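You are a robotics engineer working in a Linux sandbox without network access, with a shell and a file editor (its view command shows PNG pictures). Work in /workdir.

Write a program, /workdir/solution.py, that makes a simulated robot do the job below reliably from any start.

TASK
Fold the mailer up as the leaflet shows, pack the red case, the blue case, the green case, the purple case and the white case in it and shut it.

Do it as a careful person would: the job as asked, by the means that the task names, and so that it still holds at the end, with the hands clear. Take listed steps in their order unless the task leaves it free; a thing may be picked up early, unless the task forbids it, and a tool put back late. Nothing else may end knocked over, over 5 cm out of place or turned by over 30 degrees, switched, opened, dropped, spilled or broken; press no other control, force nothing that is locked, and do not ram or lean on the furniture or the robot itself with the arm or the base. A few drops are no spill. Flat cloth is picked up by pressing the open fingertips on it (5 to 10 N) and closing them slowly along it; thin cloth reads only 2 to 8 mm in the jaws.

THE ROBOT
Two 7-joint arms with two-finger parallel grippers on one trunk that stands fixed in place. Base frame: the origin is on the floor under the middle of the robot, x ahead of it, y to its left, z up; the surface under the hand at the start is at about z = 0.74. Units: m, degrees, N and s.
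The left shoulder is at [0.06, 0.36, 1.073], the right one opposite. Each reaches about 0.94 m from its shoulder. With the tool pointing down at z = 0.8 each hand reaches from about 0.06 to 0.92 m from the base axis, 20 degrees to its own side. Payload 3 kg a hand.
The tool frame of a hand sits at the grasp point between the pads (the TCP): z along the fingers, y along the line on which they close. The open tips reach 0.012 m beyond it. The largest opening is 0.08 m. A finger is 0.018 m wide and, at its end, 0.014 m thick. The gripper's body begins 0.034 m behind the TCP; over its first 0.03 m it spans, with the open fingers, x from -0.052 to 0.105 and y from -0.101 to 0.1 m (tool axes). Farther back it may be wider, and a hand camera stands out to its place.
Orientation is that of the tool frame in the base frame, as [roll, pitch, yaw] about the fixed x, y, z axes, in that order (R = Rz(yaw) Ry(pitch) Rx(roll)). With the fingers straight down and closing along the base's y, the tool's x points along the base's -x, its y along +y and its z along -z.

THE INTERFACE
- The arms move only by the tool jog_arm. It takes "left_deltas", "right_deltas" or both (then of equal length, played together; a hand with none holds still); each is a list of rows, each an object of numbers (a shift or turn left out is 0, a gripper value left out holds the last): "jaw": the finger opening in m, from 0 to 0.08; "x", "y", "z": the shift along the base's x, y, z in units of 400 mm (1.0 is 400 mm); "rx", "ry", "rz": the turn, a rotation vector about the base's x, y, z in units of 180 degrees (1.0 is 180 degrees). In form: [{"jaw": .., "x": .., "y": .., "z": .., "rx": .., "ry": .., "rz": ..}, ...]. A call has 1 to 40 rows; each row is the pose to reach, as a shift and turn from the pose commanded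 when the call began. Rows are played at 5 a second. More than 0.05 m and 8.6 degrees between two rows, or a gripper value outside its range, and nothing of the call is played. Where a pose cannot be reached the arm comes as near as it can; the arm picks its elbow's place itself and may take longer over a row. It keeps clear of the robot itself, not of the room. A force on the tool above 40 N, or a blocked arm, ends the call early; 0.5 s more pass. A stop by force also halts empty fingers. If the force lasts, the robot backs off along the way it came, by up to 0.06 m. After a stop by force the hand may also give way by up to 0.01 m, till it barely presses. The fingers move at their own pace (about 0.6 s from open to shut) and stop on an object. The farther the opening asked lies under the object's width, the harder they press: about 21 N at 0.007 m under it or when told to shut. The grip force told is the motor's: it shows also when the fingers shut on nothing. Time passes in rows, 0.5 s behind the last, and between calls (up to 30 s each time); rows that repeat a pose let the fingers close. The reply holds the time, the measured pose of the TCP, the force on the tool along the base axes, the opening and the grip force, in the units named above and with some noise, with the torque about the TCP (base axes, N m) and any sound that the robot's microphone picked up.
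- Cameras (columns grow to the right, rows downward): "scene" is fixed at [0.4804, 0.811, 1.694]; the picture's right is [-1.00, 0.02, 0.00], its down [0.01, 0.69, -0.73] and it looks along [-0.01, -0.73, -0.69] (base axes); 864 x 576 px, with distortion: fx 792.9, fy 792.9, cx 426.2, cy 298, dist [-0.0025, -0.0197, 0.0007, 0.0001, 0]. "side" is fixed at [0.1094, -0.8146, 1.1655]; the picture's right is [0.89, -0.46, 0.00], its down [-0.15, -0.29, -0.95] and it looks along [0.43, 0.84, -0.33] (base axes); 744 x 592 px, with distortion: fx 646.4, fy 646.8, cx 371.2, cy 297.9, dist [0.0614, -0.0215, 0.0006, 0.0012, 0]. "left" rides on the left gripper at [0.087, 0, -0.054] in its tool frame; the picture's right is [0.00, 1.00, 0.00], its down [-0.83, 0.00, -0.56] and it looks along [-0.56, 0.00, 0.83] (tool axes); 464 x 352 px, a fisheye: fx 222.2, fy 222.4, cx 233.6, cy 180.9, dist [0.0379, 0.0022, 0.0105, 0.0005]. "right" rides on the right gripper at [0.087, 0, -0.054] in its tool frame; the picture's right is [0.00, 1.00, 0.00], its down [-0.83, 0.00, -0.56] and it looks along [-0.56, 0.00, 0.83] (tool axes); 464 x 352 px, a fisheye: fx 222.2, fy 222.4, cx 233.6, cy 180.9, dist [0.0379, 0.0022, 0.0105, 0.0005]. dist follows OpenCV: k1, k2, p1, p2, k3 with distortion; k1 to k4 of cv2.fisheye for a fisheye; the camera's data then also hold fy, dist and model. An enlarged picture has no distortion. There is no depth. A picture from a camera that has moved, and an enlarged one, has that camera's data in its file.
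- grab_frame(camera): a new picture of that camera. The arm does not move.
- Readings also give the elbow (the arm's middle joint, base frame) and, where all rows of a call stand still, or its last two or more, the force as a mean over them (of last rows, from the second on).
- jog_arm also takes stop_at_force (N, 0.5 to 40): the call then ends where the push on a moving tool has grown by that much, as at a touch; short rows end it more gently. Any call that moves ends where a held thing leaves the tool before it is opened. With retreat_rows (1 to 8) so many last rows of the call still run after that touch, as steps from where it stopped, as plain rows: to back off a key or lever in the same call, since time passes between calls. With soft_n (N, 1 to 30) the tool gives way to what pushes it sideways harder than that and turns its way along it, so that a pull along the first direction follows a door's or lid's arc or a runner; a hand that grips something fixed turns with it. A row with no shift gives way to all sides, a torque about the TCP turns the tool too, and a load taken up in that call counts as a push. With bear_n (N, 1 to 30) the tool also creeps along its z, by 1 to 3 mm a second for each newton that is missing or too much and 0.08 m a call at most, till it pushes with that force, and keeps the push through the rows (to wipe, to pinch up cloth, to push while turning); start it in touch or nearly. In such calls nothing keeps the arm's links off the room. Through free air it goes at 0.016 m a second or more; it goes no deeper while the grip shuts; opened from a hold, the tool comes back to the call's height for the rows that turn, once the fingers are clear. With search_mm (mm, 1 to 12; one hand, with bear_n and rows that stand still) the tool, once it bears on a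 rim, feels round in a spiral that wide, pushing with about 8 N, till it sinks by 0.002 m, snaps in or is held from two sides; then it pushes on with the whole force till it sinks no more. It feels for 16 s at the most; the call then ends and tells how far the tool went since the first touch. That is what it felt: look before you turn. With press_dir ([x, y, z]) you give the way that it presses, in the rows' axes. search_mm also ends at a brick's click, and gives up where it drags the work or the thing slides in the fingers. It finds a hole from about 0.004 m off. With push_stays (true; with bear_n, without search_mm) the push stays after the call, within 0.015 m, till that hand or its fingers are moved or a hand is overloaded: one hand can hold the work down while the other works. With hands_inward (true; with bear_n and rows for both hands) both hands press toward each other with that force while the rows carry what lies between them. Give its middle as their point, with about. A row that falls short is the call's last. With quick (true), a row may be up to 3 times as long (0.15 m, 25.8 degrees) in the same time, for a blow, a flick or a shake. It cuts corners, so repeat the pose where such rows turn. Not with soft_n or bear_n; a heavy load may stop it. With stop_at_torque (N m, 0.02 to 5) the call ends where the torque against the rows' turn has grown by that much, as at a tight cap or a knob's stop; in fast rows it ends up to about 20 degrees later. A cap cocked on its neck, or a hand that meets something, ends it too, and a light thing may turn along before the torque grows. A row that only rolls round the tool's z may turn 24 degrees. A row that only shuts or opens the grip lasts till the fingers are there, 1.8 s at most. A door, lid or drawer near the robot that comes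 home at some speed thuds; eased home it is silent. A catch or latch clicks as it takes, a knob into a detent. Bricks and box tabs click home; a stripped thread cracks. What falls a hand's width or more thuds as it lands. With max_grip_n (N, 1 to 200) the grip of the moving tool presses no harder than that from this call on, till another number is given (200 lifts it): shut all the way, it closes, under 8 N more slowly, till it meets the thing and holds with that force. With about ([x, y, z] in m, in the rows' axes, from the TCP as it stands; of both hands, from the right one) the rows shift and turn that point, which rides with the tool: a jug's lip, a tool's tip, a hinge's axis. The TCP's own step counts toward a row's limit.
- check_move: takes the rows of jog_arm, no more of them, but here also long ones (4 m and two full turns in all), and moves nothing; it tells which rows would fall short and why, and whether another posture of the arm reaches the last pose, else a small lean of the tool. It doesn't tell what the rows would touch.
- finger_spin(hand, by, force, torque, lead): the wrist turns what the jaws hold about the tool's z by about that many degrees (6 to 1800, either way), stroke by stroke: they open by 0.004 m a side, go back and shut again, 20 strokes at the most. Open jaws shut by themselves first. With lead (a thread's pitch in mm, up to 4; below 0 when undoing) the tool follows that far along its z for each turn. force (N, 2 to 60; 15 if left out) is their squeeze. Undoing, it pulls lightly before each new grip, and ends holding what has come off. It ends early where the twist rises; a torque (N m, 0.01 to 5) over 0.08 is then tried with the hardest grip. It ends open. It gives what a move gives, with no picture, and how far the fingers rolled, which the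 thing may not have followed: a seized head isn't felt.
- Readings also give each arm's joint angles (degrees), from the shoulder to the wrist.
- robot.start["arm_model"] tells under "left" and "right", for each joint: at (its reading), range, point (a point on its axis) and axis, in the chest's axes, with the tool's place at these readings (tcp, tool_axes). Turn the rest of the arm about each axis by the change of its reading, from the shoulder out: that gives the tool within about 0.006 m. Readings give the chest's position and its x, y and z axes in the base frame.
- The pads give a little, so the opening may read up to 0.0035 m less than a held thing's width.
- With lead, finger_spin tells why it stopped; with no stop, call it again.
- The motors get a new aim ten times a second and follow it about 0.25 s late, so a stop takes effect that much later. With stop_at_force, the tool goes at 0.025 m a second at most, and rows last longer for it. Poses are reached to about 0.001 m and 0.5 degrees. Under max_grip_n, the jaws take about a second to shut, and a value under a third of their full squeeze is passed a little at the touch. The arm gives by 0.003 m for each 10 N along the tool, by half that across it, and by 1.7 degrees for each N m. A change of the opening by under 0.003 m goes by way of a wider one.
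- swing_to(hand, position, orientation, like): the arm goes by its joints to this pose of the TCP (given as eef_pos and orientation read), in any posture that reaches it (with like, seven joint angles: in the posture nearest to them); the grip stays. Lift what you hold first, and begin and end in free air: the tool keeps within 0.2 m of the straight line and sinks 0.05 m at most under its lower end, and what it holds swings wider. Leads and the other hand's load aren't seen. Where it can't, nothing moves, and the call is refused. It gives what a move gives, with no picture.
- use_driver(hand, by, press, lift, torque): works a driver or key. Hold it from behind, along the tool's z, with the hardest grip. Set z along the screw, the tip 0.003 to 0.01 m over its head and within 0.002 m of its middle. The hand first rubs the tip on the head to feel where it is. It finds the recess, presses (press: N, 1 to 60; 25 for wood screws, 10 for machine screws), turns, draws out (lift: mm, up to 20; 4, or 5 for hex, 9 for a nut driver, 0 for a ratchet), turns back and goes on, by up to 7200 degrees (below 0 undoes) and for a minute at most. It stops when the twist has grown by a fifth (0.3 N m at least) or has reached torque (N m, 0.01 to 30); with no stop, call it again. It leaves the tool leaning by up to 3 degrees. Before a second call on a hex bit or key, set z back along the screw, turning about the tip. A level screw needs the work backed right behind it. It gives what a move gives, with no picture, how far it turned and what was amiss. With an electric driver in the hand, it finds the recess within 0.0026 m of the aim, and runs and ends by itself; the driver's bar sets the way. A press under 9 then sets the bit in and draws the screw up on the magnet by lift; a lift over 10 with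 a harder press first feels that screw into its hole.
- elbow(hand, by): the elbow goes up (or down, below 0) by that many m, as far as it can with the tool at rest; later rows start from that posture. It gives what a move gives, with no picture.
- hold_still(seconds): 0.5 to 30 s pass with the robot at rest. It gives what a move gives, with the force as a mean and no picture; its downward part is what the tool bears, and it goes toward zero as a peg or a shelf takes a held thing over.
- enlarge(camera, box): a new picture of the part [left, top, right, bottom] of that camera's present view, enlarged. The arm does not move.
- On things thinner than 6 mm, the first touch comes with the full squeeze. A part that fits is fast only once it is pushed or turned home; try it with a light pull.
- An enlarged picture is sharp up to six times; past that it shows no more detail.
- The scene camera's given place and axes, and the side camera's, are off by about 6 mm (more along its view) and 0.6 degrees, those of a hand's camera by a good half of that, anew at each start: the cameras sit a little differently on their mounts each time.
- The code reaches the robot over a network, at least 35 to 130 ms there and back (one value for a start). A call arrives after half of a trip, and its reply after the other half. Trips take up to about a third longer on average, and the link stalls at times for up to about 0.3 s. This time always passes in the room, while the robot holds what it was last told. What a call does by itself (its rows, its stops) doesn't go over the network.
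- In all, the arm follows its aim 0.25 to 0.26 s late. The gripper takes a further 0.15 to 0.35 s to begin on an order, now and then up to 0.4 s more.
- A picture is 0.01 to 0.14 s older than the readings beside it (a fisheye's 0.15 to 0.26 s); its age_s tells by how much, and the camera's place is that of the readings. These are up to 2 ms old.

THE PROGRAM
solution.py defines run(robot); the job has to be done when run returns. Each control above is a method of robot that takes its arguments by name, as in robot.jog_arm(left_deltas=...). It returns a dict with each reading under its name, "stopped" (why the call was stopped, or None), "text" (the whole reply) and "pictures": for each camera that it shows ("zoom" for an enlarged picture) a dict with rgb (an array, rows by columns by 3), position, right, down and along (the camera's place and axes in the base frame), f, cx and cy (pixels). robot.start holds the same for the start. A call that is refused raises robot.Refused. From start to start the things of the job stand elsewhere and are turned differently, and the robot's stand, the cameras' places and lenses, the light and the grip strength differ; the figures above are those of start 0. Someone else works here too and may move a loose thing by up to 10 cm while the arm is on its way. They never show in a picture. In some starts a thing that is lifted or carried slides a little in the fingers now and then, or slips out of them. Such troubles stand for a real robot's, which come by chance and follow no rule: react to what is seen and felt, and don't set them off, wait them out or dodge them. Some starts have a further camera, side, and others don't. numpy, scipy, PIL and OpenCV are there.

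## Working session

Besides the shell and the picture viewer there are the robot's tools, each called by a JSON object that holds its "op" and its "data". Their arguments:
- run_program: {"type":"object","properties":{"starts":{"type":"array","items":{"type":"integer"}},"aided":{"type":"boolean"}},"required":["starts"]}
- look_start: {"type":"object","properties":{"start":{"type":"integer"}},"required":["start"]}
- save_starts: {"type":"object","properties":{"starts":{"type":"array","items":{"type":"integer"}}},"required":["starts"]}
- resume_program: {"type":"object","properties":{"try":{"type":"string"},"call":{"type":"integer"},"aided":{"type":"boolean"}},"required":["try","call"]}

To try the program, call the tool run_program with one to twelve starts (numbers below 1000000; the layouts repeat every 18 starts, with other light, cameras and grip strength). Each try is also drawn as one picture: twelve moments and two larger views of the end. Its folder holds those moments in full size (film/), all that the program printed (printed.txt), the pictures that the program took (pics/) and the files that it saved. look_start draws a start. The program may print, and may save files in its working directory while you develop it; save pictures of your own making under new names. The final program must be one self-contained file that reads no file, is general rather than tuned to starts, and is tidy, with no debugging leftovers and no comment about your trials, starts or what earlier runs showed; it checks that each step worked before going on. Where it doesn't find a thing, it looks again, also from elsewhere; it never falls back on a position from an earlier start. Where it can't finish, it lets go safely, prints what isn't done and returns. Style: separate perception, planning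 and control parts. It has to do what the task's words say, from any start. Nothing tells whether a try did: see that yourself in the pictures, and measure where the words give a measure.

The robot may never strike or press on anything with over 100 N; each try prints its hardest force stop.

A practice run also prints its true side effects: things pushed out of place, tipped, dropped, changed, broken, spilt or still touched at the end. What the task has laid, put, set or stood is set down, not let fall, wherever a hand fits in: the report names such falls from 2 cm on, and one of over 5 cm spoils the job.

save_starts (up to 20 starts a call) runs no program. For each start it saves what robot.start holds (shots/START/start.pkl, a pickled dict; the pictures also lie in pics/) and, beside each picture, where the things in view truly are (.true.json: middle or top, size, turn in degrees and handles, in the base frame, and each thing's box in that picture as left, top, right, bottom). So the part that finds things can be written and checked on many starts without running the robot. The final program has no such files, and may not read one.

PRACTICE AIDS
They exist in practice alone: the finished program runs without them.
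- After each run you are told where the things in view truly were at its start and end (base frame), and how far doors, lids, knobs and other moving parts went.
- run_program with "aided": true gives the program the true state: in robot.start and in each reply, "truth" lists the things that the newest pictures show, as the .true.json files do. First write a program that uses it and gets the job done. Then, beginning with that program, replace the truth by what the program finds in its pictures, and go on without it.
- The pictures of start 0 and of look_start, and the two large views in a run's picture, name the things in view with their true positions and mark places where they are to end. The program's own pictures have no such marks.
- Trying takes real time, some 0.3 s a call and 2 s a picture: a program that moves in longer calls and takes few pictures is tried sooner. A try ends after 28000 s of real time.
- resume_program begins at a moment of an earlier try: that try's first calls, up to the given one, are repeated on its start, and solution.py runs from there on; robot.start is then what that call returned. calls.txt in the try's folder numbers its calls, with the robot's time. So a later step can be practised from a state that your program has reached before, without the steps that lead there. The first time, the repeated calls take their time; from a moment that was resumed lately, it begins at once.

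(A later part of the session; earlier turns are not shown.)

```bash
cd /workdir && tail -c +29001 src/d_ctrl.py; cat src/e_job.py
```

```text
# ======================================================================================================================
# The job
# ======================================================================================================================

class Unfinished(Exception):
    """The job cannot be taken further."""


class Job:
    def __init__(self, robot):
        self.arms = Arms(robot)
        self.mailer = self.table = self.station = None
        self.cases = {}
        self.packed = {}        # places in the mailer frame

    def stages(self):
        return [('finding the mailer and the cases', self.survey),
                ('folding up the sides', self.fold_sides),
                ('bringing the mailer to the edge of the table', self.go_to_station),
                ('folding in the ears', self.fold_ears),
                ('folding and latching the front wall', self.fold_front),
                ('folding the wings', self.fold_wings),
                ('folding the flap and the back wall', self.fold_back),
                ('packing the cases', self.pack),
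                ('shutting the lid', self.shut),
                ('taking the hands clear', self.withdraw)]

    # ---- Looking ----

    def views(self, middle, spread, height, inward=False, lean=0.0):
        """Pictures from both hands, held on either side of a place."""
        with suppress(Hitch):
            self.arms.travel({hand: Pose(vec(middle[0], middle[1] + side * spread, height), tool(90 * side if inward else 180, lean), 80)
                              for hand, side in (('left', 1), ('right', -1))})
        views = [self.arms.view(hand) for hand in SHOULDER]
        self.arms.raise_elbows()
        return views

    def wide_views(self, x=580):
        return self.views((x, 0), 150, 330, lean=-12)

    def near_views(self, focus=PIVOT):
        return self.views(placed(focus, self.mailer.pose), 130, TRAVEL_HEIGHT, inward=True)

    def low_views(self):
        return self.views(placed(PIVOT, self.mailer.pose) - (60, 0), 130, 150)

    def survey(self):
        for x in 580, 480, 680:
            views = self.wide_views(x)
            fit = fit_mailer(views, search_mailer(views, Mailer(vec(600, 0, 0)), range(-180, 180, 6)))
            self.mailer = fit.mailer
            if fit.matched > 0.3:
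                views += self.low_views() + self.near_views()
                fit = fit_mailer(views, self.mailer, calibrate=True)
                self.mailer, self.arms.mounts = fit.mailer, fit.mounts
                self.cases = find_cases(views, CASES, vec(620, 0), vec(300, 420))
                self.table = map_table(views, self.mailer, self.cases.values())
                if fit.matched > 0.75 and self.table:
                    break
        else:
            raise Unfinished('the mailer or the edge of the table was not found')
        for name in CASES:
            if name not in self.cases:
                self.search_case(name)
        self.station = choose_station(self.table, self.mailer)

    def look(self, *unsure):
        """Measures where the mailer and the loose cases are now, and the folds that have just been worked on."""
        views = []
        focus = vec(0, np.clip(PANELS[unsure[0]].hinge[1], -40, 100)) if {'front wall', 'flap'} & set(unsure) else PIVOT
        for vantage, turn in (partial(self.near_views, focus), 30), (self.low_views, 30), (self.wide_views, 180):
            views += vantage()
            fit = refit_mailer(views, self.mailer, unsure, turn)
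            if fit.matched > 0.6:
                self.mailer = fit.mailer
                self.track_cases(views)
                return
        raise Unfinished('the mailer could not be made out')

    def track_cases(self, views):
        """Follows the cases from where they were. One counts as packed once it is seen in a slot, and till it is seen elsewhere."""
        for name, case in self.cases.items() if self.gape() > 60 else ():
            place = placed(self.packed[name], self.mailer.pose) if name in self.packed else case.pose[:2]
            if seen := self.find_case(views, name, place, 110):
                self.packed.pop(name, None)
                if self.fold('flap') > 20 and lies_packed(self.mailer, seen):
                    self.packed[name] = self.mailer.local(seen.pose)

    def find_case(self, views, name, place, reach):
        """Notes where a case is, if it shows within reach of a place."""
        case = find_cases(views, [name], place, reach).get(name)
        if case and self.mailer.holds(case.pose):
            case = find_cases(views, [name], case.pose[:2], 15, CASE_HEIGHT + CARD).get(name, case)
        if case:
            self.cases[name] = case
        return case

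    def search_case(self, name):
        """Looks all over the table for a case that is not where it was thought to be."""
        middle = placed(PIVOT, self.mailer.pose)
        for vantage in [self.near_views, self.wide_views] + [partial(self.views, (x, middle[1]), 210, 200) for x in (700, 560, 430)]:
            if self.find_case(vantage(), name, vec(620, 0), vec(300, 420)):
                return
        raise Unfinished(f'the {name} case was not found')

    # ---- Trying ----

    def hands(self, side=None):
        """The hand on a side of the mailer and the other one, in a frame in which that side is +x."""
        side = side or lead_side(self.station)
        frame = Frame(self.mailer.pose, side)
        return [Hand(self.arms, hand_at(self.mailer.pose, s), frame) for s in (side, -side)]

    def make_way(self, hand, poses):
        if goals := self.arms.way_for(hand, poses):
            self.arms.move({other: [self.arms.aims[other].at_height(200), goal] for other, goal in goals.items()})

    def let_go(self):
        """Opens fingers that hold card, and lifts the working hand off while the mailer is still held down."""
        for name in SHOULDER:
            hand = Hand(self.arms, name)
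            with suppress(Hitch):
                if self.arms.readings[f'{name}_grasp_force'] > 5 and hand.opening > 0.8:
                    hand.grip(hand.opening + 18)
                if self.arms.pin and self.arms.pin.hand != name:
                    hand.go(hand.aim.at_height(max(hand.aim.at[2], 110)), step=15)

    def attempt(self, action, expected, done, tries=4):
        """Repeats an action, which should leave the folds as expected, till a look shows that it is done."""
        for _ in range(tries):
            if done():
                return
            self.make_room()
            try:
                action()
            except Hitch as hitch:
                print(f'Looking again: {hitch}')
            self.let_go()
            self.mailer = self.mailer.moved(folds=expected)
            self.look(*expected)
        if not done():
            raise Unfinished(f'it did not work in {tries} tries')

    def fold(self, name):
        return self.mailer.folds.get(name, 0)

    # ---- Folding ----

    def fold_sides(self):
        for side in 1, -1:
            name = f'side{side:+}'

            def action():
                lead, helper = self.hands(side)
                helper.pin_card(0, 28)
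                fold_panel(lead, 96.5, 0, 37.5, self.fold(name), 160, 12)

            self.attempt(action, {name: 93, f'front ear{side:+}': -36, f'back ear{side:+}': -36}, lambda: self.fold(name) > 76, 6)

    def fold_ears(self):
        for side in 1, -1:
            ears = {f'front ear{side:+}': -1, f'back ear{side:+}': 1}

            def action():
                lead, helper = self.hands(side)
                helper.pin_card(0, 24, 44)
                for name, end in ears.items():
                    if self.fold(name) < 83:
                        fold_ear(lead, end)
                right_side(lead)

            self.attempt(action, dict.fromkeys(ears, 87), lambda: min(map(self.fold, ears)) >= 83, 6)

    def at_station(self):
        off = self.mailer.pose - self.station
        return abs(off[:2] @ heading(self.table.edge[2])) < 6 and np.hypot(*off[:2]) < 25 and abs(wrap(off[2])) < 5

    def go_to_station(self):
        def action():
            slide = plan_slide(self.mailer.pose, self.station)
            self.make_way(slide.hand, [Frame(pose).to_table(slide.grip) for pose in [self.mailer.pose, *slide.poses[::-4][::-1]]])
            slide_mailer(self.arms, self.mailer, slide)
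            self.mailer = self.mailer.moved(self.station)

        self.attempt(action, {}, self.at_station)

    def fold_front(self):
        clicks = self.arms.clicks

        def action():
            lead, helper = self.hands()
            helper.pin_card(85, 23, 80)
            raise_front(lead, *map(self.fold, ('front wall', 'wall top', 'inner wall')))
            press_inner_wall(lead)
            squeeze_front(lead)
            helper.go(helper.aim.at_height(70), Pose(vec(-170, 60, TRAVEL_HEIGHT), tool(180)))
            latch_front(lead, lambda: self.arms.clicks >= clicks + 2)

        self.attempt(action, {'front wall': 90, 'wall top': 82, 'inner wall': 97}, lambda: self.fold('front wall') > 80)

    def fold_wings(self):
        for side in 1, -1:
            name = f'wing{side:+}'

            def action():
                lead, helper = self.hands(side)
                helper.pin_card(155, 28, 40)
                fold_panel(lead, 91.8, 155, 30, self.fold(name), 158, 10)

            self.attempt(action, {name: 95}, lambda: self.fold(name) > 80, 6)

    def fold_back(self):
        def flap():
            lead, helper = self.hands()
            hold_front_wall(helper, 4.5)
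            crease_flap(lead)
            tip_mailer(helper, 0)

        def back_wall():
            lead, helper = self.hands()
            hold_front_wall(helper, 4.5)
            raise_back_wall(lead, helper)

        self.attempt(flap, {'flap': 65}, lambda: self.fold('flap') > 45)
        self.attempt(back_wall, {'back wall': 24}, lambda: self.fold('back wall') > 14)

    def gape(self):
        return 180 - self.fold('back wall') - self.fold('lid')

    def shut(self):
        def action():
            lead, helper = self.hands()
            if self.gape() < 18:
                press_lid(lead)
            else:
                shut_lid(lead, helper, self.fold('back wall'), self.fold('lid'))

        self.attempt(action, {'back wall': 90, 'lid': 90}, lambda: self.gape() < 7)

    def withdraw(self):
        with suppress(Hitch):
            self.arms.travel({hand: Pose(vec(500, 300 * side, 300), tool(180), 80) for hand, side in (('left', 1), ('right', -1))})

    # ---- Moving cases ----

    def reserved(self):
        """Distance of each cell of the table from the room that the folding still needs."""
        if self.at_station():
            polygons = [placed(STATION_ROOM, self.mailer.pose)]
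        else:
            narrow = self.mailer.moved(folds={'side+1': 90, 'side-1': 90})
            polygons = [placed(STATION_ROOM, self.station)] + plan_slide(self.mailer.pose, self.station).swept(narrow)
        if min(self.fold('side+1'), self.fold('side-1')) <= 76:
            polygons += [placed(SIDES_ROOM, self.mailer.pose)]
        if self.fold('front wall') < 20:
            polygons += [placed(EARS_ROOM, pose) for pose in (self.mailer.pose, self.station)]
        return clearance(self.table.grid, self.table.grid.mask(polygons))

    def obstacles(self, name):
        return Obstacles(self.table, self.mailer, [case for case in self.cases.values() if case.name != name])

    def make_room(self):
        """Moves loose cases out of the way of the folding."""
        for _ in range(12):
            reserved = self.reserved()
            in_the_way = [name for name, case in self.cases.items()
                          if name not in self.packed and self.table.grid.value(reserved, case.outline()).min() < 4]
            if not in_the_way:
                return
            name = min(in_the_way, key=lambda name: choose_grasp(self.cases[name], self.obstacles(name))[1])
            try:
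                self.park(name, reserved)
            except Hitch as hitch:
                print(f'Looking again: {hitch}')
                self.look()
        raise Unfinished('the cases could not be moved out of the way')

    def approach(self, name):
        """Brings a hand over a case, as its own camera then sees it. Returns the grasp."""
        for _ in range(6):
            case = self.cases[name]
            grasp = choose_grasp(case, self.obstacles(name))[0]
            self.arms.travel({grasp.hand: grasp.pose(case.pose, 80, 52)})
            seen = self.find_case([self.arms.view(grasp.hand)], name, case.pose[:2], 110)
            if not seen:
                self.search_case(name)
                continue
            turn = wrap(seen.pose[2] - grasp.azimuth, 90)
            if np.linalg.norm(seen.pose[:2] - case.pose[:2]) < 10 and abs(turn) < 10:
                return replace(grasp, azimuth=grasp.azimuth + turn)
        raise Hitch(f'the {name} case was not where it had been seen')

    def park(self, name, reserved):
        grasp = self.approach(name)
        case = self.cases[name]
        parking = choose_parking(self.table, case, grasp.hand, self.obstacles(name), reserved)
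        if parking is None:
            raise Unfinished(f'there is no room to put the {name} case aside')
        place, azimuth = parking[0], grasp.azimuth if grasp.lean else parking[1]
        goal = replace(grasp, azimuth=azimuth).pose(place, GRIP_HEIGHT)
        self.make_way(grasp.hand, [goal])
        move_case(Hand(self.arms, grasp.hand), grasp.pose(case.pose, GRIP_HEIGHT), [], goal)
        self.cases[name] = Case(name, vec(*place, azimuth))

    def pack(self):
        for _ in range(4 * len(CASES)):
            loose = [name for name in CASES if name not in self.packed]
            if not loose:
                return
            try:
                self.pack_case(loose[0])
            except Hitch as hitch:
                print(f'Looking again: {hitch}')
            self.look()
        raise Unfinished('the cases could not all be packed')

    def pack_case(self, name):
        if choose_grasp(self.cases[name], self.obstacles(name))[0].lean > 2:
            self.park(name, self.reserved())
        grasp = self.approach(name)
        case, pose = self.cases[name], self.mailer.pose
        slot = choose_slot(self.packed.values(), self.mailer.local(case.pose))
        azimuth = pose[2] - 90 if abs(slot[0]) > 20 else pose[2] + 180 * (grasp.hand != hand_at(pose, 1))
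        start = grasp.pose(case.pose, GRIP_HEIGHT + CARD * self.mailer.holds(case.pose))
        goal = Pose(vec(*placed(slot, pose), GRIP_HEIGHT + CARD), tool(azimuth))
        way = [grasp.pose(point, CARRY_HEIGHT) for point in way_round_lid(self.mailer, case.pose)]
        self.make_way(grasp.hand, [*way, goal])
        move_case(Hand(self.arms, grasp.hand), start, way, goal)
        self.cases[name] = Case(name, vec(*goal.at[:2], azimuth))


def run(robot):
    job = Job(robot)
    stages = job.stages()
    for number, (_, stage) in enumerate(stages):
        try:
            stage()
        except (Unfinished, Hitch) as trouble:
            job.let_go()
            print(f'Stopped, since {trouble}. Not done: ' + '; '.join(name for name, _ in stages[number:]) + '.')
            return
    print('The mailer is folded, packed and shut.')
```

```bash
cd /workdir && cat dev/debug.py; cat dev/ed.py; ./lg 077
```

```text
# ---------------- development wrapper ----------------
import pickle, sys, base64, time, traceback
np.set_printoptions(precision=1, suppress=True, linewidth=220)
LOG=open('log.txt','w')
def log(*a): print(*a,file=LOG); LOG.flush()
TN={'front wall':'front wall','wall top':'wall top','inner wall':'inner wall','back wall':'back wall','lid':'lid','flap':'lid flap'}
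for _s,_w in ((1,'right'),(-1,'left')):
    TN.update({f'side{_s:+}':_w+' side',f'front ear{_s:+}':_w+' front ear',f'back ear{_s:+}':_w+' back ear',f'wing{_s:+}':_w+' lid wing'})
def short(n): return ''.join(w[0] for w in n.replace('+1','').replace('-1','').split())+('+' if '+' in n else '-' if '-' in n else '')
class Spy:
    def __init__(s,robot,n=0):
        s.r=robot; s.Refused=robot.Refused; s.n=n; s.T={}; s.now={}; s.job=None; s.last={}; s.t=0
        s.start=robot.start
        if 'left_eef_pos' not in s.start: s.start=robot.hold_still(seconds=.5); s.n+=1
        s.take(s.start)
    def take(s,r):
        s.now={t['name']:t for t in r.get('truth') or []}; s.T.update(s.now); s.t=r.get('time',s.t)
    def truth(s):
        m=s.T.get('mailer')
        if not m: return None
        return Mailer(vec(*np.array(m['centre'][:2])*1000,m['yaw']),{k:s.T['mailer '+v]['now'] for k,v in TN.items() if 'mailer '+v in s.T})
    def __getattr__(s,name):
        def call(**kw):
            r=getattr(s.r,name)(**kw); s.n+=1; s.take(r)
            if 'time' not in r: return r
            f=sys._getframe(1); names=[]; fr=None
            while f:
                c=f.f_code.co_name; o=f.f_locals.get('self')
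                if isinstance(o,Hand) and fr is None: fr=o.frame
                if c not in ('move','go','run','attempt','call','<lambda>','action') and f.f_code.co_filename==Job.look.__code__.co_filename: names.append(c)
                f=f.f_back
            fr=fr or (Frame(s.job.mailer.pose) if s.job and s.job.mailer else Frame())
            o=f"{s.n} {s.t:.0f}s {'<'.join(names[:2])}"
            for h in SHOULDER:
                if h+'_deltas' in kw or np.linalg.norm(r[h+'_wrist_force'])>2.5:
                    p=fr.turn.T@(np.array(r[h+'_eef_pos'])*1000-TABLE_Z*UP-fr.origin); F=fr.turn.T@np.array(r.get(h+'_mean force',r[h+'_wrist_force']))
                    o+=f" |{h[0]} {p[0]:.0f},{p[1]:.1f},{p[2]:.1f} F{F[0]:.0f},{F[1]:.0f},{F[2]:.0f} j{r[h+'_opening']*1000:.1f}/{r[h+'_grasp_force']:.0f}" if h+'_deltas' in kw else f" |{h[0]} y{p[1]:.1f} F{np.linalg.norm(F):.0f}"
            if 'move_case' in names:
                h=[h for h in SHOULDER if h+'_deltas' in kw][0]; tcp=np.array(r[h+'_eef_pos'])*1000; R=Rotation.from_euler('xyz',r[h+'_orientation'],degrees=True).as_matrix()
                cs=[t for n_,t in s.T.items() if n_.endswith(' case')]
                if cs:
                    t=min(cs,key=lambda t:np.linalg.norm(np.array(t['centre'])*1000-tcp)); o+=f" {t['name'][0]}{((np.array(t['centre'])*1000-tcp)@R).round().astype(int)} t{t.get('tilt')}"
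            if name=='swing_to' or 'other arm' in r['text']: o+=' J'+str([np.round(r[h+'_joint angles']).astype(int).tolist() for h in SHOULDER])
            m=s.truth()
            if m:
                ch={k:v for k,v in m.folds.items() if abs(v-s.last.get(k,0))>=2}; s.last.update(ch)
                o+=' | '+' '.join(f'{short(k)}={v:.0f}' for k,v in ch.items())
                if 'pose' not in s.last or np.abs(wrap(m.pose-s.last['pose'])).max()>1.5 or abs(s.T['mailer']['tilt']-s.last['tilt'])>1.5:
                    s.last['pose']=m.pose; s.last['tilt']=s.T['mailer']['tilt']; q=fr.turn.T@(vec(*m.pose[:2],0)-fr.origin); o+=f" M{q[0]:.1f},{q[1]:.1f},{m.pose[2]:.0f} t{s.last['tilt']}"
            extra=[l.replace('out of reach, approached as far as the arm can','OOR').replace('the force on the tool passed its limit','passed its').replace('(the readings are from after the stop); the commanded pose is now the measured one','')[:130] for l in r['text'].split('\n') if l.strip() and not l.startswith(('left_','right_','time:','chest','left joints','right joints','stops so far'))]
            extra=[re.sub(r'stopped in row (\d+) .*held thing left.*',r'LEFT\1',l) for l in extra]; extra=['touch' if 'as much as was asked' in l else l for l in extra]
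            log(o,*extra); return r
        return call
    def snap(s,name,cam='side',at=(0,0,30),size=300):
        try: c=s.r.grab_frame(camera=cam)['pictures'][cam]
        except s.Refused: cam='scene'; c=s.r.grab_frame(camera=cam)['pictures'][cam]
        m=s.truth() or s.job.mailer; d=vec(*placed(at[:2],m.pose),at[2]+TABLE_Z)/1000-c['position']; z=d@c['along']
        u=c['cx']+c['f']*(d@c['right'])/z; v=c['cy']+c['f']*(d@c['down'])/z
        H,W=c['rgb'].shape[:2]; w=c['f']*size/2000/z; hh=w*H/W; u=np.clip(u,w,W-w); v=np.clip(v,hh,H-hh)
        im=np.ascontiguousarray(s.r.enlarge(camera=cam,box=[int(u-w),int(v-hh),int(u+w),int(v+hh)])['pictures']['zoom']['rgb'][...,::-1]); s.n+=2
        cv2.putText(im,name,(5,22),0,0.7,(0,255,255),2); cv2.imwrite(f's_{s.n:03d}.png',im)
TRUE_FOLDS=False; SPY=None; VIEWS=[]
_view=Arms.view
def view(self,hand):
    v=_view(self,hand); VIEWS.append(dict(n=SPY.n,hand=hand,pic={k:x for k,x in v.picture.items()},opening=self.opening(hand),mount=v.mount,grey=v.grey,T=dict(SPY.T),guess=SPY.job.mailer and (SPY.job.mailer.pose,SPY.job.mailer.folds))); return v
Arms.view=view
_refit=refit_mailer
def refit_mailer(views,guess,unsure,turn):
    t=time.process_time(); f=_refit(views,guess,unsure,turn); m=SPY.truth(); o=f'  FIT {len(views)}v matched {f.matched:.2f} cpu {time.process_time()-t:.1f}'
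    if m: o+=f' err {wrap(f.mailer.pose-m.pose)} '+' '.join(f"{short(k)}={v:.0f}/{m.folds.get(k,-99):.0f}" for k,v in f.mailer.folds.items() if k in unsure or abs(v-m.folds.get(k,0))>6)
    else: o+=f' {f.mailer.pose} '+' '.join(f"{short(k)}={f.mailer.folds[k]:.0f}" for k in unsure)
    if m and TRUE_FOLDS: f.mailer.folds.update({k:max(0,m.folds[k]) for k in f.mailer.folds if k in m.folds}); f.matched=max(f.matched,.61)
    log(o); return f
_find=find_cases
def find_cases(views,names,centre,reach,*a,**k):
    F=_find(views,names,centre,reach,*a,**k); o=''
    for n in names:
        t=SPY.T.get(n+' case'); c=F.get(n)
        if c is None:
            if len(views)!=2: o+=f' {n}:none'
        elif t:
            e=np.linalg.norm(c.pose[:2]-np.array(t['centre'][:2])*1000); a_=wrap(c.pose[2]-t['yaw'],90)
            if e>3 or abs(a_)>4 or len(views)==1: o+=f' {n}:{c.pose[:2].round()} m{c.merit:.2f} e{e:.1f} a{a_:.0f}'
    if o: log('  CASES',o)
    return F
_print=print
def print(*a,**k):
    _print(*a,**k)
    if 'file' not in k: _print('  PRINT',*a,file=LOG)
def state(job):
    plain=lambda o:{k:v for k,v in vars(o).items()}
    t=job.table
    return dict(mailer=job.mailer and plain(job.mailer),cases={n:plain(c) for n,c in job.cases.items()},packed=dict(job.packed),
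        table=t and (np.packbits(t.free),t.edge),mounts=job.arms.mounts,greys=job.arms.greys,n=SPY.n,
        rest={k:v for k,v in vars(job).items() if k not in ('arms','mailer','cases','packed','table')})
def restore(job,S):
    job.mailer=Mailer(**S['mailer']); job.cases={n:Case(**c) for n,c in S['cases'].items()}; job.packed=S['packed']
    g=Grid((200,-600),(1100,600),3.0); job.table=Table(g,np.unpackbits(S['table'][0])[:g.shape[0]*g.shape[1]].reshape(g.shape).astype(bool),S['table'][1])
    job.arms.mounts=S['mounts']; job.arms.greys=S['greys']; vars(job).update(S['rest'])
def run(robot):
    global SPY
    import zlib
    S=STATE and pickle.loads(zlib.decompress(base64.b64decode(STATE)))
    SPY=Spy(robot,S['n'] if S else 0); SPY.job=job=Job(SPY); states={}
    if S: restore(job,S)
    try:
        for k,(name,stage) in list(enumerate(job.stages()))[FIRST:LAST+1]:
            states[k]=state(job); log(f'#### {k} {name} (call {SPY.n}, {SPY.t:.0f} s)'); stage()
            if k==0: log('  mailer',job.mailer.pose,'edge',job.table.edge,'station',job.station,'lead',lead_side(job.station))
        states[LAST+1]=state(job); log('#### END',SPY.n,f'{SPY.t:.0f} s')
    except (Unfinished,Hitch) as e:
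        log('#### FAILED',e); print('FAILED',e); job.let_go()
    except Exception:
        log('#### CRASH',traceback.format_exc()); raise
    finally:
        pickle.dump(states,open('states.pkl','wb')); pickle.dump(VIEWS,open('views.pkl','wb'))
        m=SPY.truth()
        if m: log('  TRUE clicks',job.arms.clicks,' '.join(f'{short(k)}={v:.0f}' for k,v in m.folds.items()),'|',' '.join(f"{n[0]}{Frame(m.pose).from_table(Pose(np.array(SPY.T[n+' case']['centre'])*1000-740*UP,np.eye(3))).at.round()}" for n in CASES if n+' case' in SPY.T))
B,C,D,J,A='src/b_see.py','src/c_plan.py','src/d_ctrl.py','src/e_job.py','src/a_geom.py'
def sub(f,a,b):
    s=open(f).read(); assert s.count(a)==1,(f,s.count(a),a); open(f,'w').write(s.replace(a,b))
def between(f,a,b,new):
    """replace from a up to (not including) b"""
    s=open(f).read(); assert s.count(a)==1,(f,s.count(a),a); i=s.index(a); j=s.index(b,i+1) if b else len(s); open(f,'w').write(s[:i]+new+s[j:])
== 077_start24
  mailer [ 594.2   82.7 -105.4] edge [446.7   3.9   0.5] station [531.7   4.6 -89.5] lead -1
  PRINT Looking again: the finger slipped over the edge of the card
  PRINT Looking again: stopped in row 8 (right hand): the held thing left the tool; the commanded pose is now the measured one
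#### END 405 923 s
  TRUE clicks 2 fw=89 wt=83 iw=96 bw=86 l=96 f=83 s+=91 fe+=90 be+=89 w+=92 s-=92 fe-=90 be-=89 w-=92 | r[47. 29. 16.] b[-46.  25.  16.] g[-45. -20.  16.] p[ 47. -17.  16.] w[-1.  5. 16.]
== 077_start26
  mailer [559.6   3.6 -93. ] edge [398.2   3.5   0.5] station [483.   34.2 -89.5] lead -1
#### END 376 878 s
  TRUE clicks 2 fw=89 wt=80 iw=99 bw=86 l=96 f=83 s+=90 fe+=90 be+=89 w+=93 s-=92 fe-=90 be-=89 w-=94 | r[-48.  26.  16.] b[46. 26. 16.] g[-47. -19.  16.] p[ 47. -17.  16.] w[-1.  4. 16.]
== 077_start27
  mailer [ 542.2  -13.1 -101.9] edge [395.   0.   0.] station [480. -15. -90.] lead 1
  PRINT Looking again: something was in the way of the fingers
  PRINT Looking again: something was in the way of the fingers
  PRINT Looking again: something was in the way of the fingers
  PRINT Looking again: something was in the way of the fingers
  PRINT Looking again: something was in the way of the fingers
  PRINT Looking again: something was in the way of the fingers
#### FAILED it did not work in 6 tries
  PRINT FAILED it did not work in 6 tries
  TRUE clicks 0 fw=0 wt=-0 iw=-0 bw=0 l=0 s+=80 fe+=-38 be+=-38 w+=0 s-=92 fe-=-34 be-=-34 w-=0 | r[-203.  157.   13.] b[-225.  -22.   13.] g[-163.  266.   13.] p[188. -46.  13.] w[197. 235.  13.]
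== 077_start29
  mailer [523.   75.3 -80.8] edge [353.   0.   0.] station [438.  50. -90.] lead -1
#### END 358 856 s
  TRUE clicks 2 fw=89 wt=80 iw=98 bw=86 l=96 f=83 s+=92 fe+=90 be+=89 w+=93 s-=91 fe-=90 be-=89 w-=94 | r[-45.  28.  16.] b[-46. -18.  16.] g[49. 27. 16.] p[ 47. -16.  16.] w[ 0.  6. 16.]
== 077_start30
  mailer [580.4 127.8 -81.7] edge [401.   0.   0.] station [486. 105. -90.] lead -1
  PRINT Looking again: something was in the way of the fingers
  PRINT Looking again: something was in the way of the fingers
  PRINT Looking again: something was in the way of the fingers
  PRINT Looking again: something was in the way of the fingers
  PRINT Looking again: something was in the way of the fingers
  PRINT Looking again: something was in the way of the fingers
#### FAILED it did not work in 6 tries
  PRINT FAILED it did not work in 6 tries
  TRUE clicks 0 fw=0 wt=-0 iw=-0 bw=0 l=-0 s+=92 fe+=85 be+=90 w+=0 s-=81 fe-=-37 be-=-40 w-=0 | r[-253.  224.   13.] b[-190.  310.   13.] g[-203.   13.   13.] p[219. 155.  13.] w[179. 259.  13.]
== 077_start32
  mailer [521.4 -88.1 -92.2] edge [350.   0.   0.] station [435. -95. -90.] lead 1
149 367s travel<travel |l y86.3 F23 |r 71,-159.8,172.2 F0,0,0 j27.7/0 |  right hand OOR: row 8 (row 8: joint 2, 4 at its end (1 is at the shoulder); short by 0.019 m and 1.0 degrees)
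  PRINT Looking again: a pose was out of reach
163 396s travel<travel |l y85.4 F22 |r 79,-158.7,176.7 F0,1,0 j30.7/0 |  right hand OOR: row 6 (row 6: joint 2, 4 at its end (1 is at the shoulder); short by 0.027 m and 3.0 degrees)
  PRINT Looking again: a pose was out of reach
177 425s travel<travel |l y85.5 F24 |r 76,-159.0,174.0 F-0,-1,0 j30.2/0 |  right hand OOR: row 6 (row 6: joint 2, 4 at its end (1 is at the shoulder); short by 0.023 m and 2.0 degrees)
  PRINT Looking again: a pose was out of reach
191 454s travel<travel |l y85.9 F23 |r 84,-156.5,177.4 F0,0,0 j35.0/0 |  right hand OOR: row 6 (row 6: joint 2, 4 at its end (1 is at the shoulder); short by 0.031 m and 3.0 degrees)
  PRINT Looking again: a pose was out of reach
#### FAILED it did not work in 4 tries
  PRINT FAILED it did not work in 4 tries
  TRUE clicks 0 fw=0 wt=0 iw=-0 bw=0 l=-0 f=0 s+=92 fe+=88 be+=97 w+=0 s-=92 fe-=87 be-=90 w-=0 | r[-196.  185.   13.] b[-161.  293.   13.] g[-204.   23.   13.] p[196. 205.  13.] w[245.  41.  13.]
== 077_start33
  mailer [ 478.9  108.2 -107.7] edge [350.   0.   0.] station [424.  55. -90.] lead -1
  PRINT Looking again: the finger slipped over the edge of the card
179 427s travel<views |l -64,-28.7,83.1 F1,-0,-0 j80.0/0 |r 169,60.4,237.5 F-0,0,-1 j79.8/0 |  left hand OOR: row 2 (row 2: joint 5, 6 at its end (1 is at the shoulder); short by 0.014 m and 1.0 degre
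183 434s travel<travel |l -63,-32.0,91.9 F-1,0,0 j80.0/0 |r 171,58.7,265.1 F-0,-1,-0 j79.8/0 |  left hand OOR: row 1 (row 1: joint 5, 6 at its end (1 is at the shoulder); short by 0.021 m and 1.0 degr
  PRINT Looking again: a pose was out of reach
184 435s travel<views |l -63,-32.6,100.0 F0,0,-1 j80.0/0 |r 171,58.8,265.5 F0,-0,2 j79.8/0 |  left hand OOR: row 1 (row 1: joint 5, 6 at its end (1 is at the shoulder); short by 0.031 m and 1.0 degree
187 437s travel<travel |l -63,-34.0,104.7 F-0,-1,-0 j80.0/0 |r 171,58.0,265.4 F-1,0,0 j79.8/0 |  left hand OOR: row 1 (row 1: joint 5, 6 at its end (1 is at the shoulder); short by 0.03 m and 0.0 degr
  PRINT Looking again: a pose was out of reach
188 438s travel<views |l -64,-35.5,113.8 F0,-1,0 j80.0/0 |r 171,57.8,265.5 F-0,-1,-1 j79.8/0 |  left hand OOR: row 1 (row 1: joint 5, 6 at its end (1 is at the shoulder); short by 0.023 m and 1.0 degr
191 441s travel<travel |l -65,-36.6,120.4 F0,-0,0 j80.0/0 |r 171,57.4,265.5 F-0,0,-0 j79.8/0 |  left hand OOR: row 1 (row 1: joint 5, 6 at its end (1 is at the shoulder); short by 0.021 m and 1.0 degr
  PRINT Looking again: a pose was out of reach
192 442s travel<views |l -65,-37.5,124.4 F0,-1,-0 j80.0/0 |r 171,57.6,265.3 F0,1,0 j79.8/0 |  left hand OOR: row 1 (row 1: joint 5, 6 at its end (1 is at the shoulder); short by 0.021 m and 0.0 degree
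195 444s travel<travel |l -66,-37.8,128.4 F-0,-1,0 j80.0/0 |r 171,57.4,265.5 F0,0,1 j79.8/0 |  left hand OOR: row 1 (row 1: joint 5, 6 at its end (1 is at the shoulder); short by 0.018 m and 0.0 degre
  PRINT Looking again: a pose was out of reach
196 445s travel<views |l -67,-38.8,132.8 F0,-0,0 j80.0/0 |r 171,57.3,265.6 F-0,-1,0 j79.8/0 |  left hand OOR: row 1 (row 1: joint 5, 6 at its end (1 is at the shoulder); short by 0.017 m and 0.0 degre
199 448s travel<travel |l -66,-38.9,136.3 F-0,-0,1 j80.0/0 |r 171,57.3,265.5 F-0,0,-0 j79.8/0 |  left hand OOR: row 1 (row 1: joint 5, 6 at its end (1 is at the shoulder); short by 0.035 m and 0.0 deg
  PRINT Looking again: a pose was out of reach
200 449s travel<views |l -67,-39.7,140.7 F-1,1,-0 j80.0/0 |r 171,57.2,265.6 F0,0,-0 j79.8/0 |  left hand OOR: row 1 (row 1: joint 5, 6 at its end (1 is at the shoulder); short by 0.03 m and 0.0 degree
203 451s travel<travel |l -68,-41.0,148.0 F-1,-1,0 j80.0/0 |  left hand OOR: row 1 (row 1: joint 5, 6 at its end (1 is at the shoulder); short by 0.02 m and 1.0 degrees)
  PRINT Looking again: a pose was out of reach
204 452s travel<views |l -68,-41.6,151.2 F0,1,1 j80.0/0 |r 172,57.2,265.5 F0,0,-0 j79.8/0 |  left hand OOR: row 1 (row 1: joint 5, 6 at its end (1 is at the shoulder); short by 0.019 m and 0.0 degrees
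#### FAILED it did not work in 6 tries
  PRINT FAILED it did not work in 6 tries
  TRUE clicks 2 fw=89 wt=80 iw=98 bw=0 l=-0 f=-0 s+=92 fe+=90 be+=88 w+=0 s-=91 fe-=90 be-=92 w-=0 | r[-163.  256.   13.] b[-210.  180.   13.] g[-230.  288.   13.] p[226. 312.  13.] w[211. 232.  13.]
== 077_start34
#### FAILED the white case was not found
  PRINT FAILED the white case was not found
  TRUE clicks 0 fw=-0 wt=-0 iw=-0 bw=-0 l=-0 f=0 s+=0 fe+=0 be+=0 w+=0 s-=0 fe-=0 be-=0 w-=0 | r[-196.  -26.   13.] b[-171.  -94.   13.] g[-240.  157.   13.] p[186. 216.  13.] w[134. 307.  13.]
```

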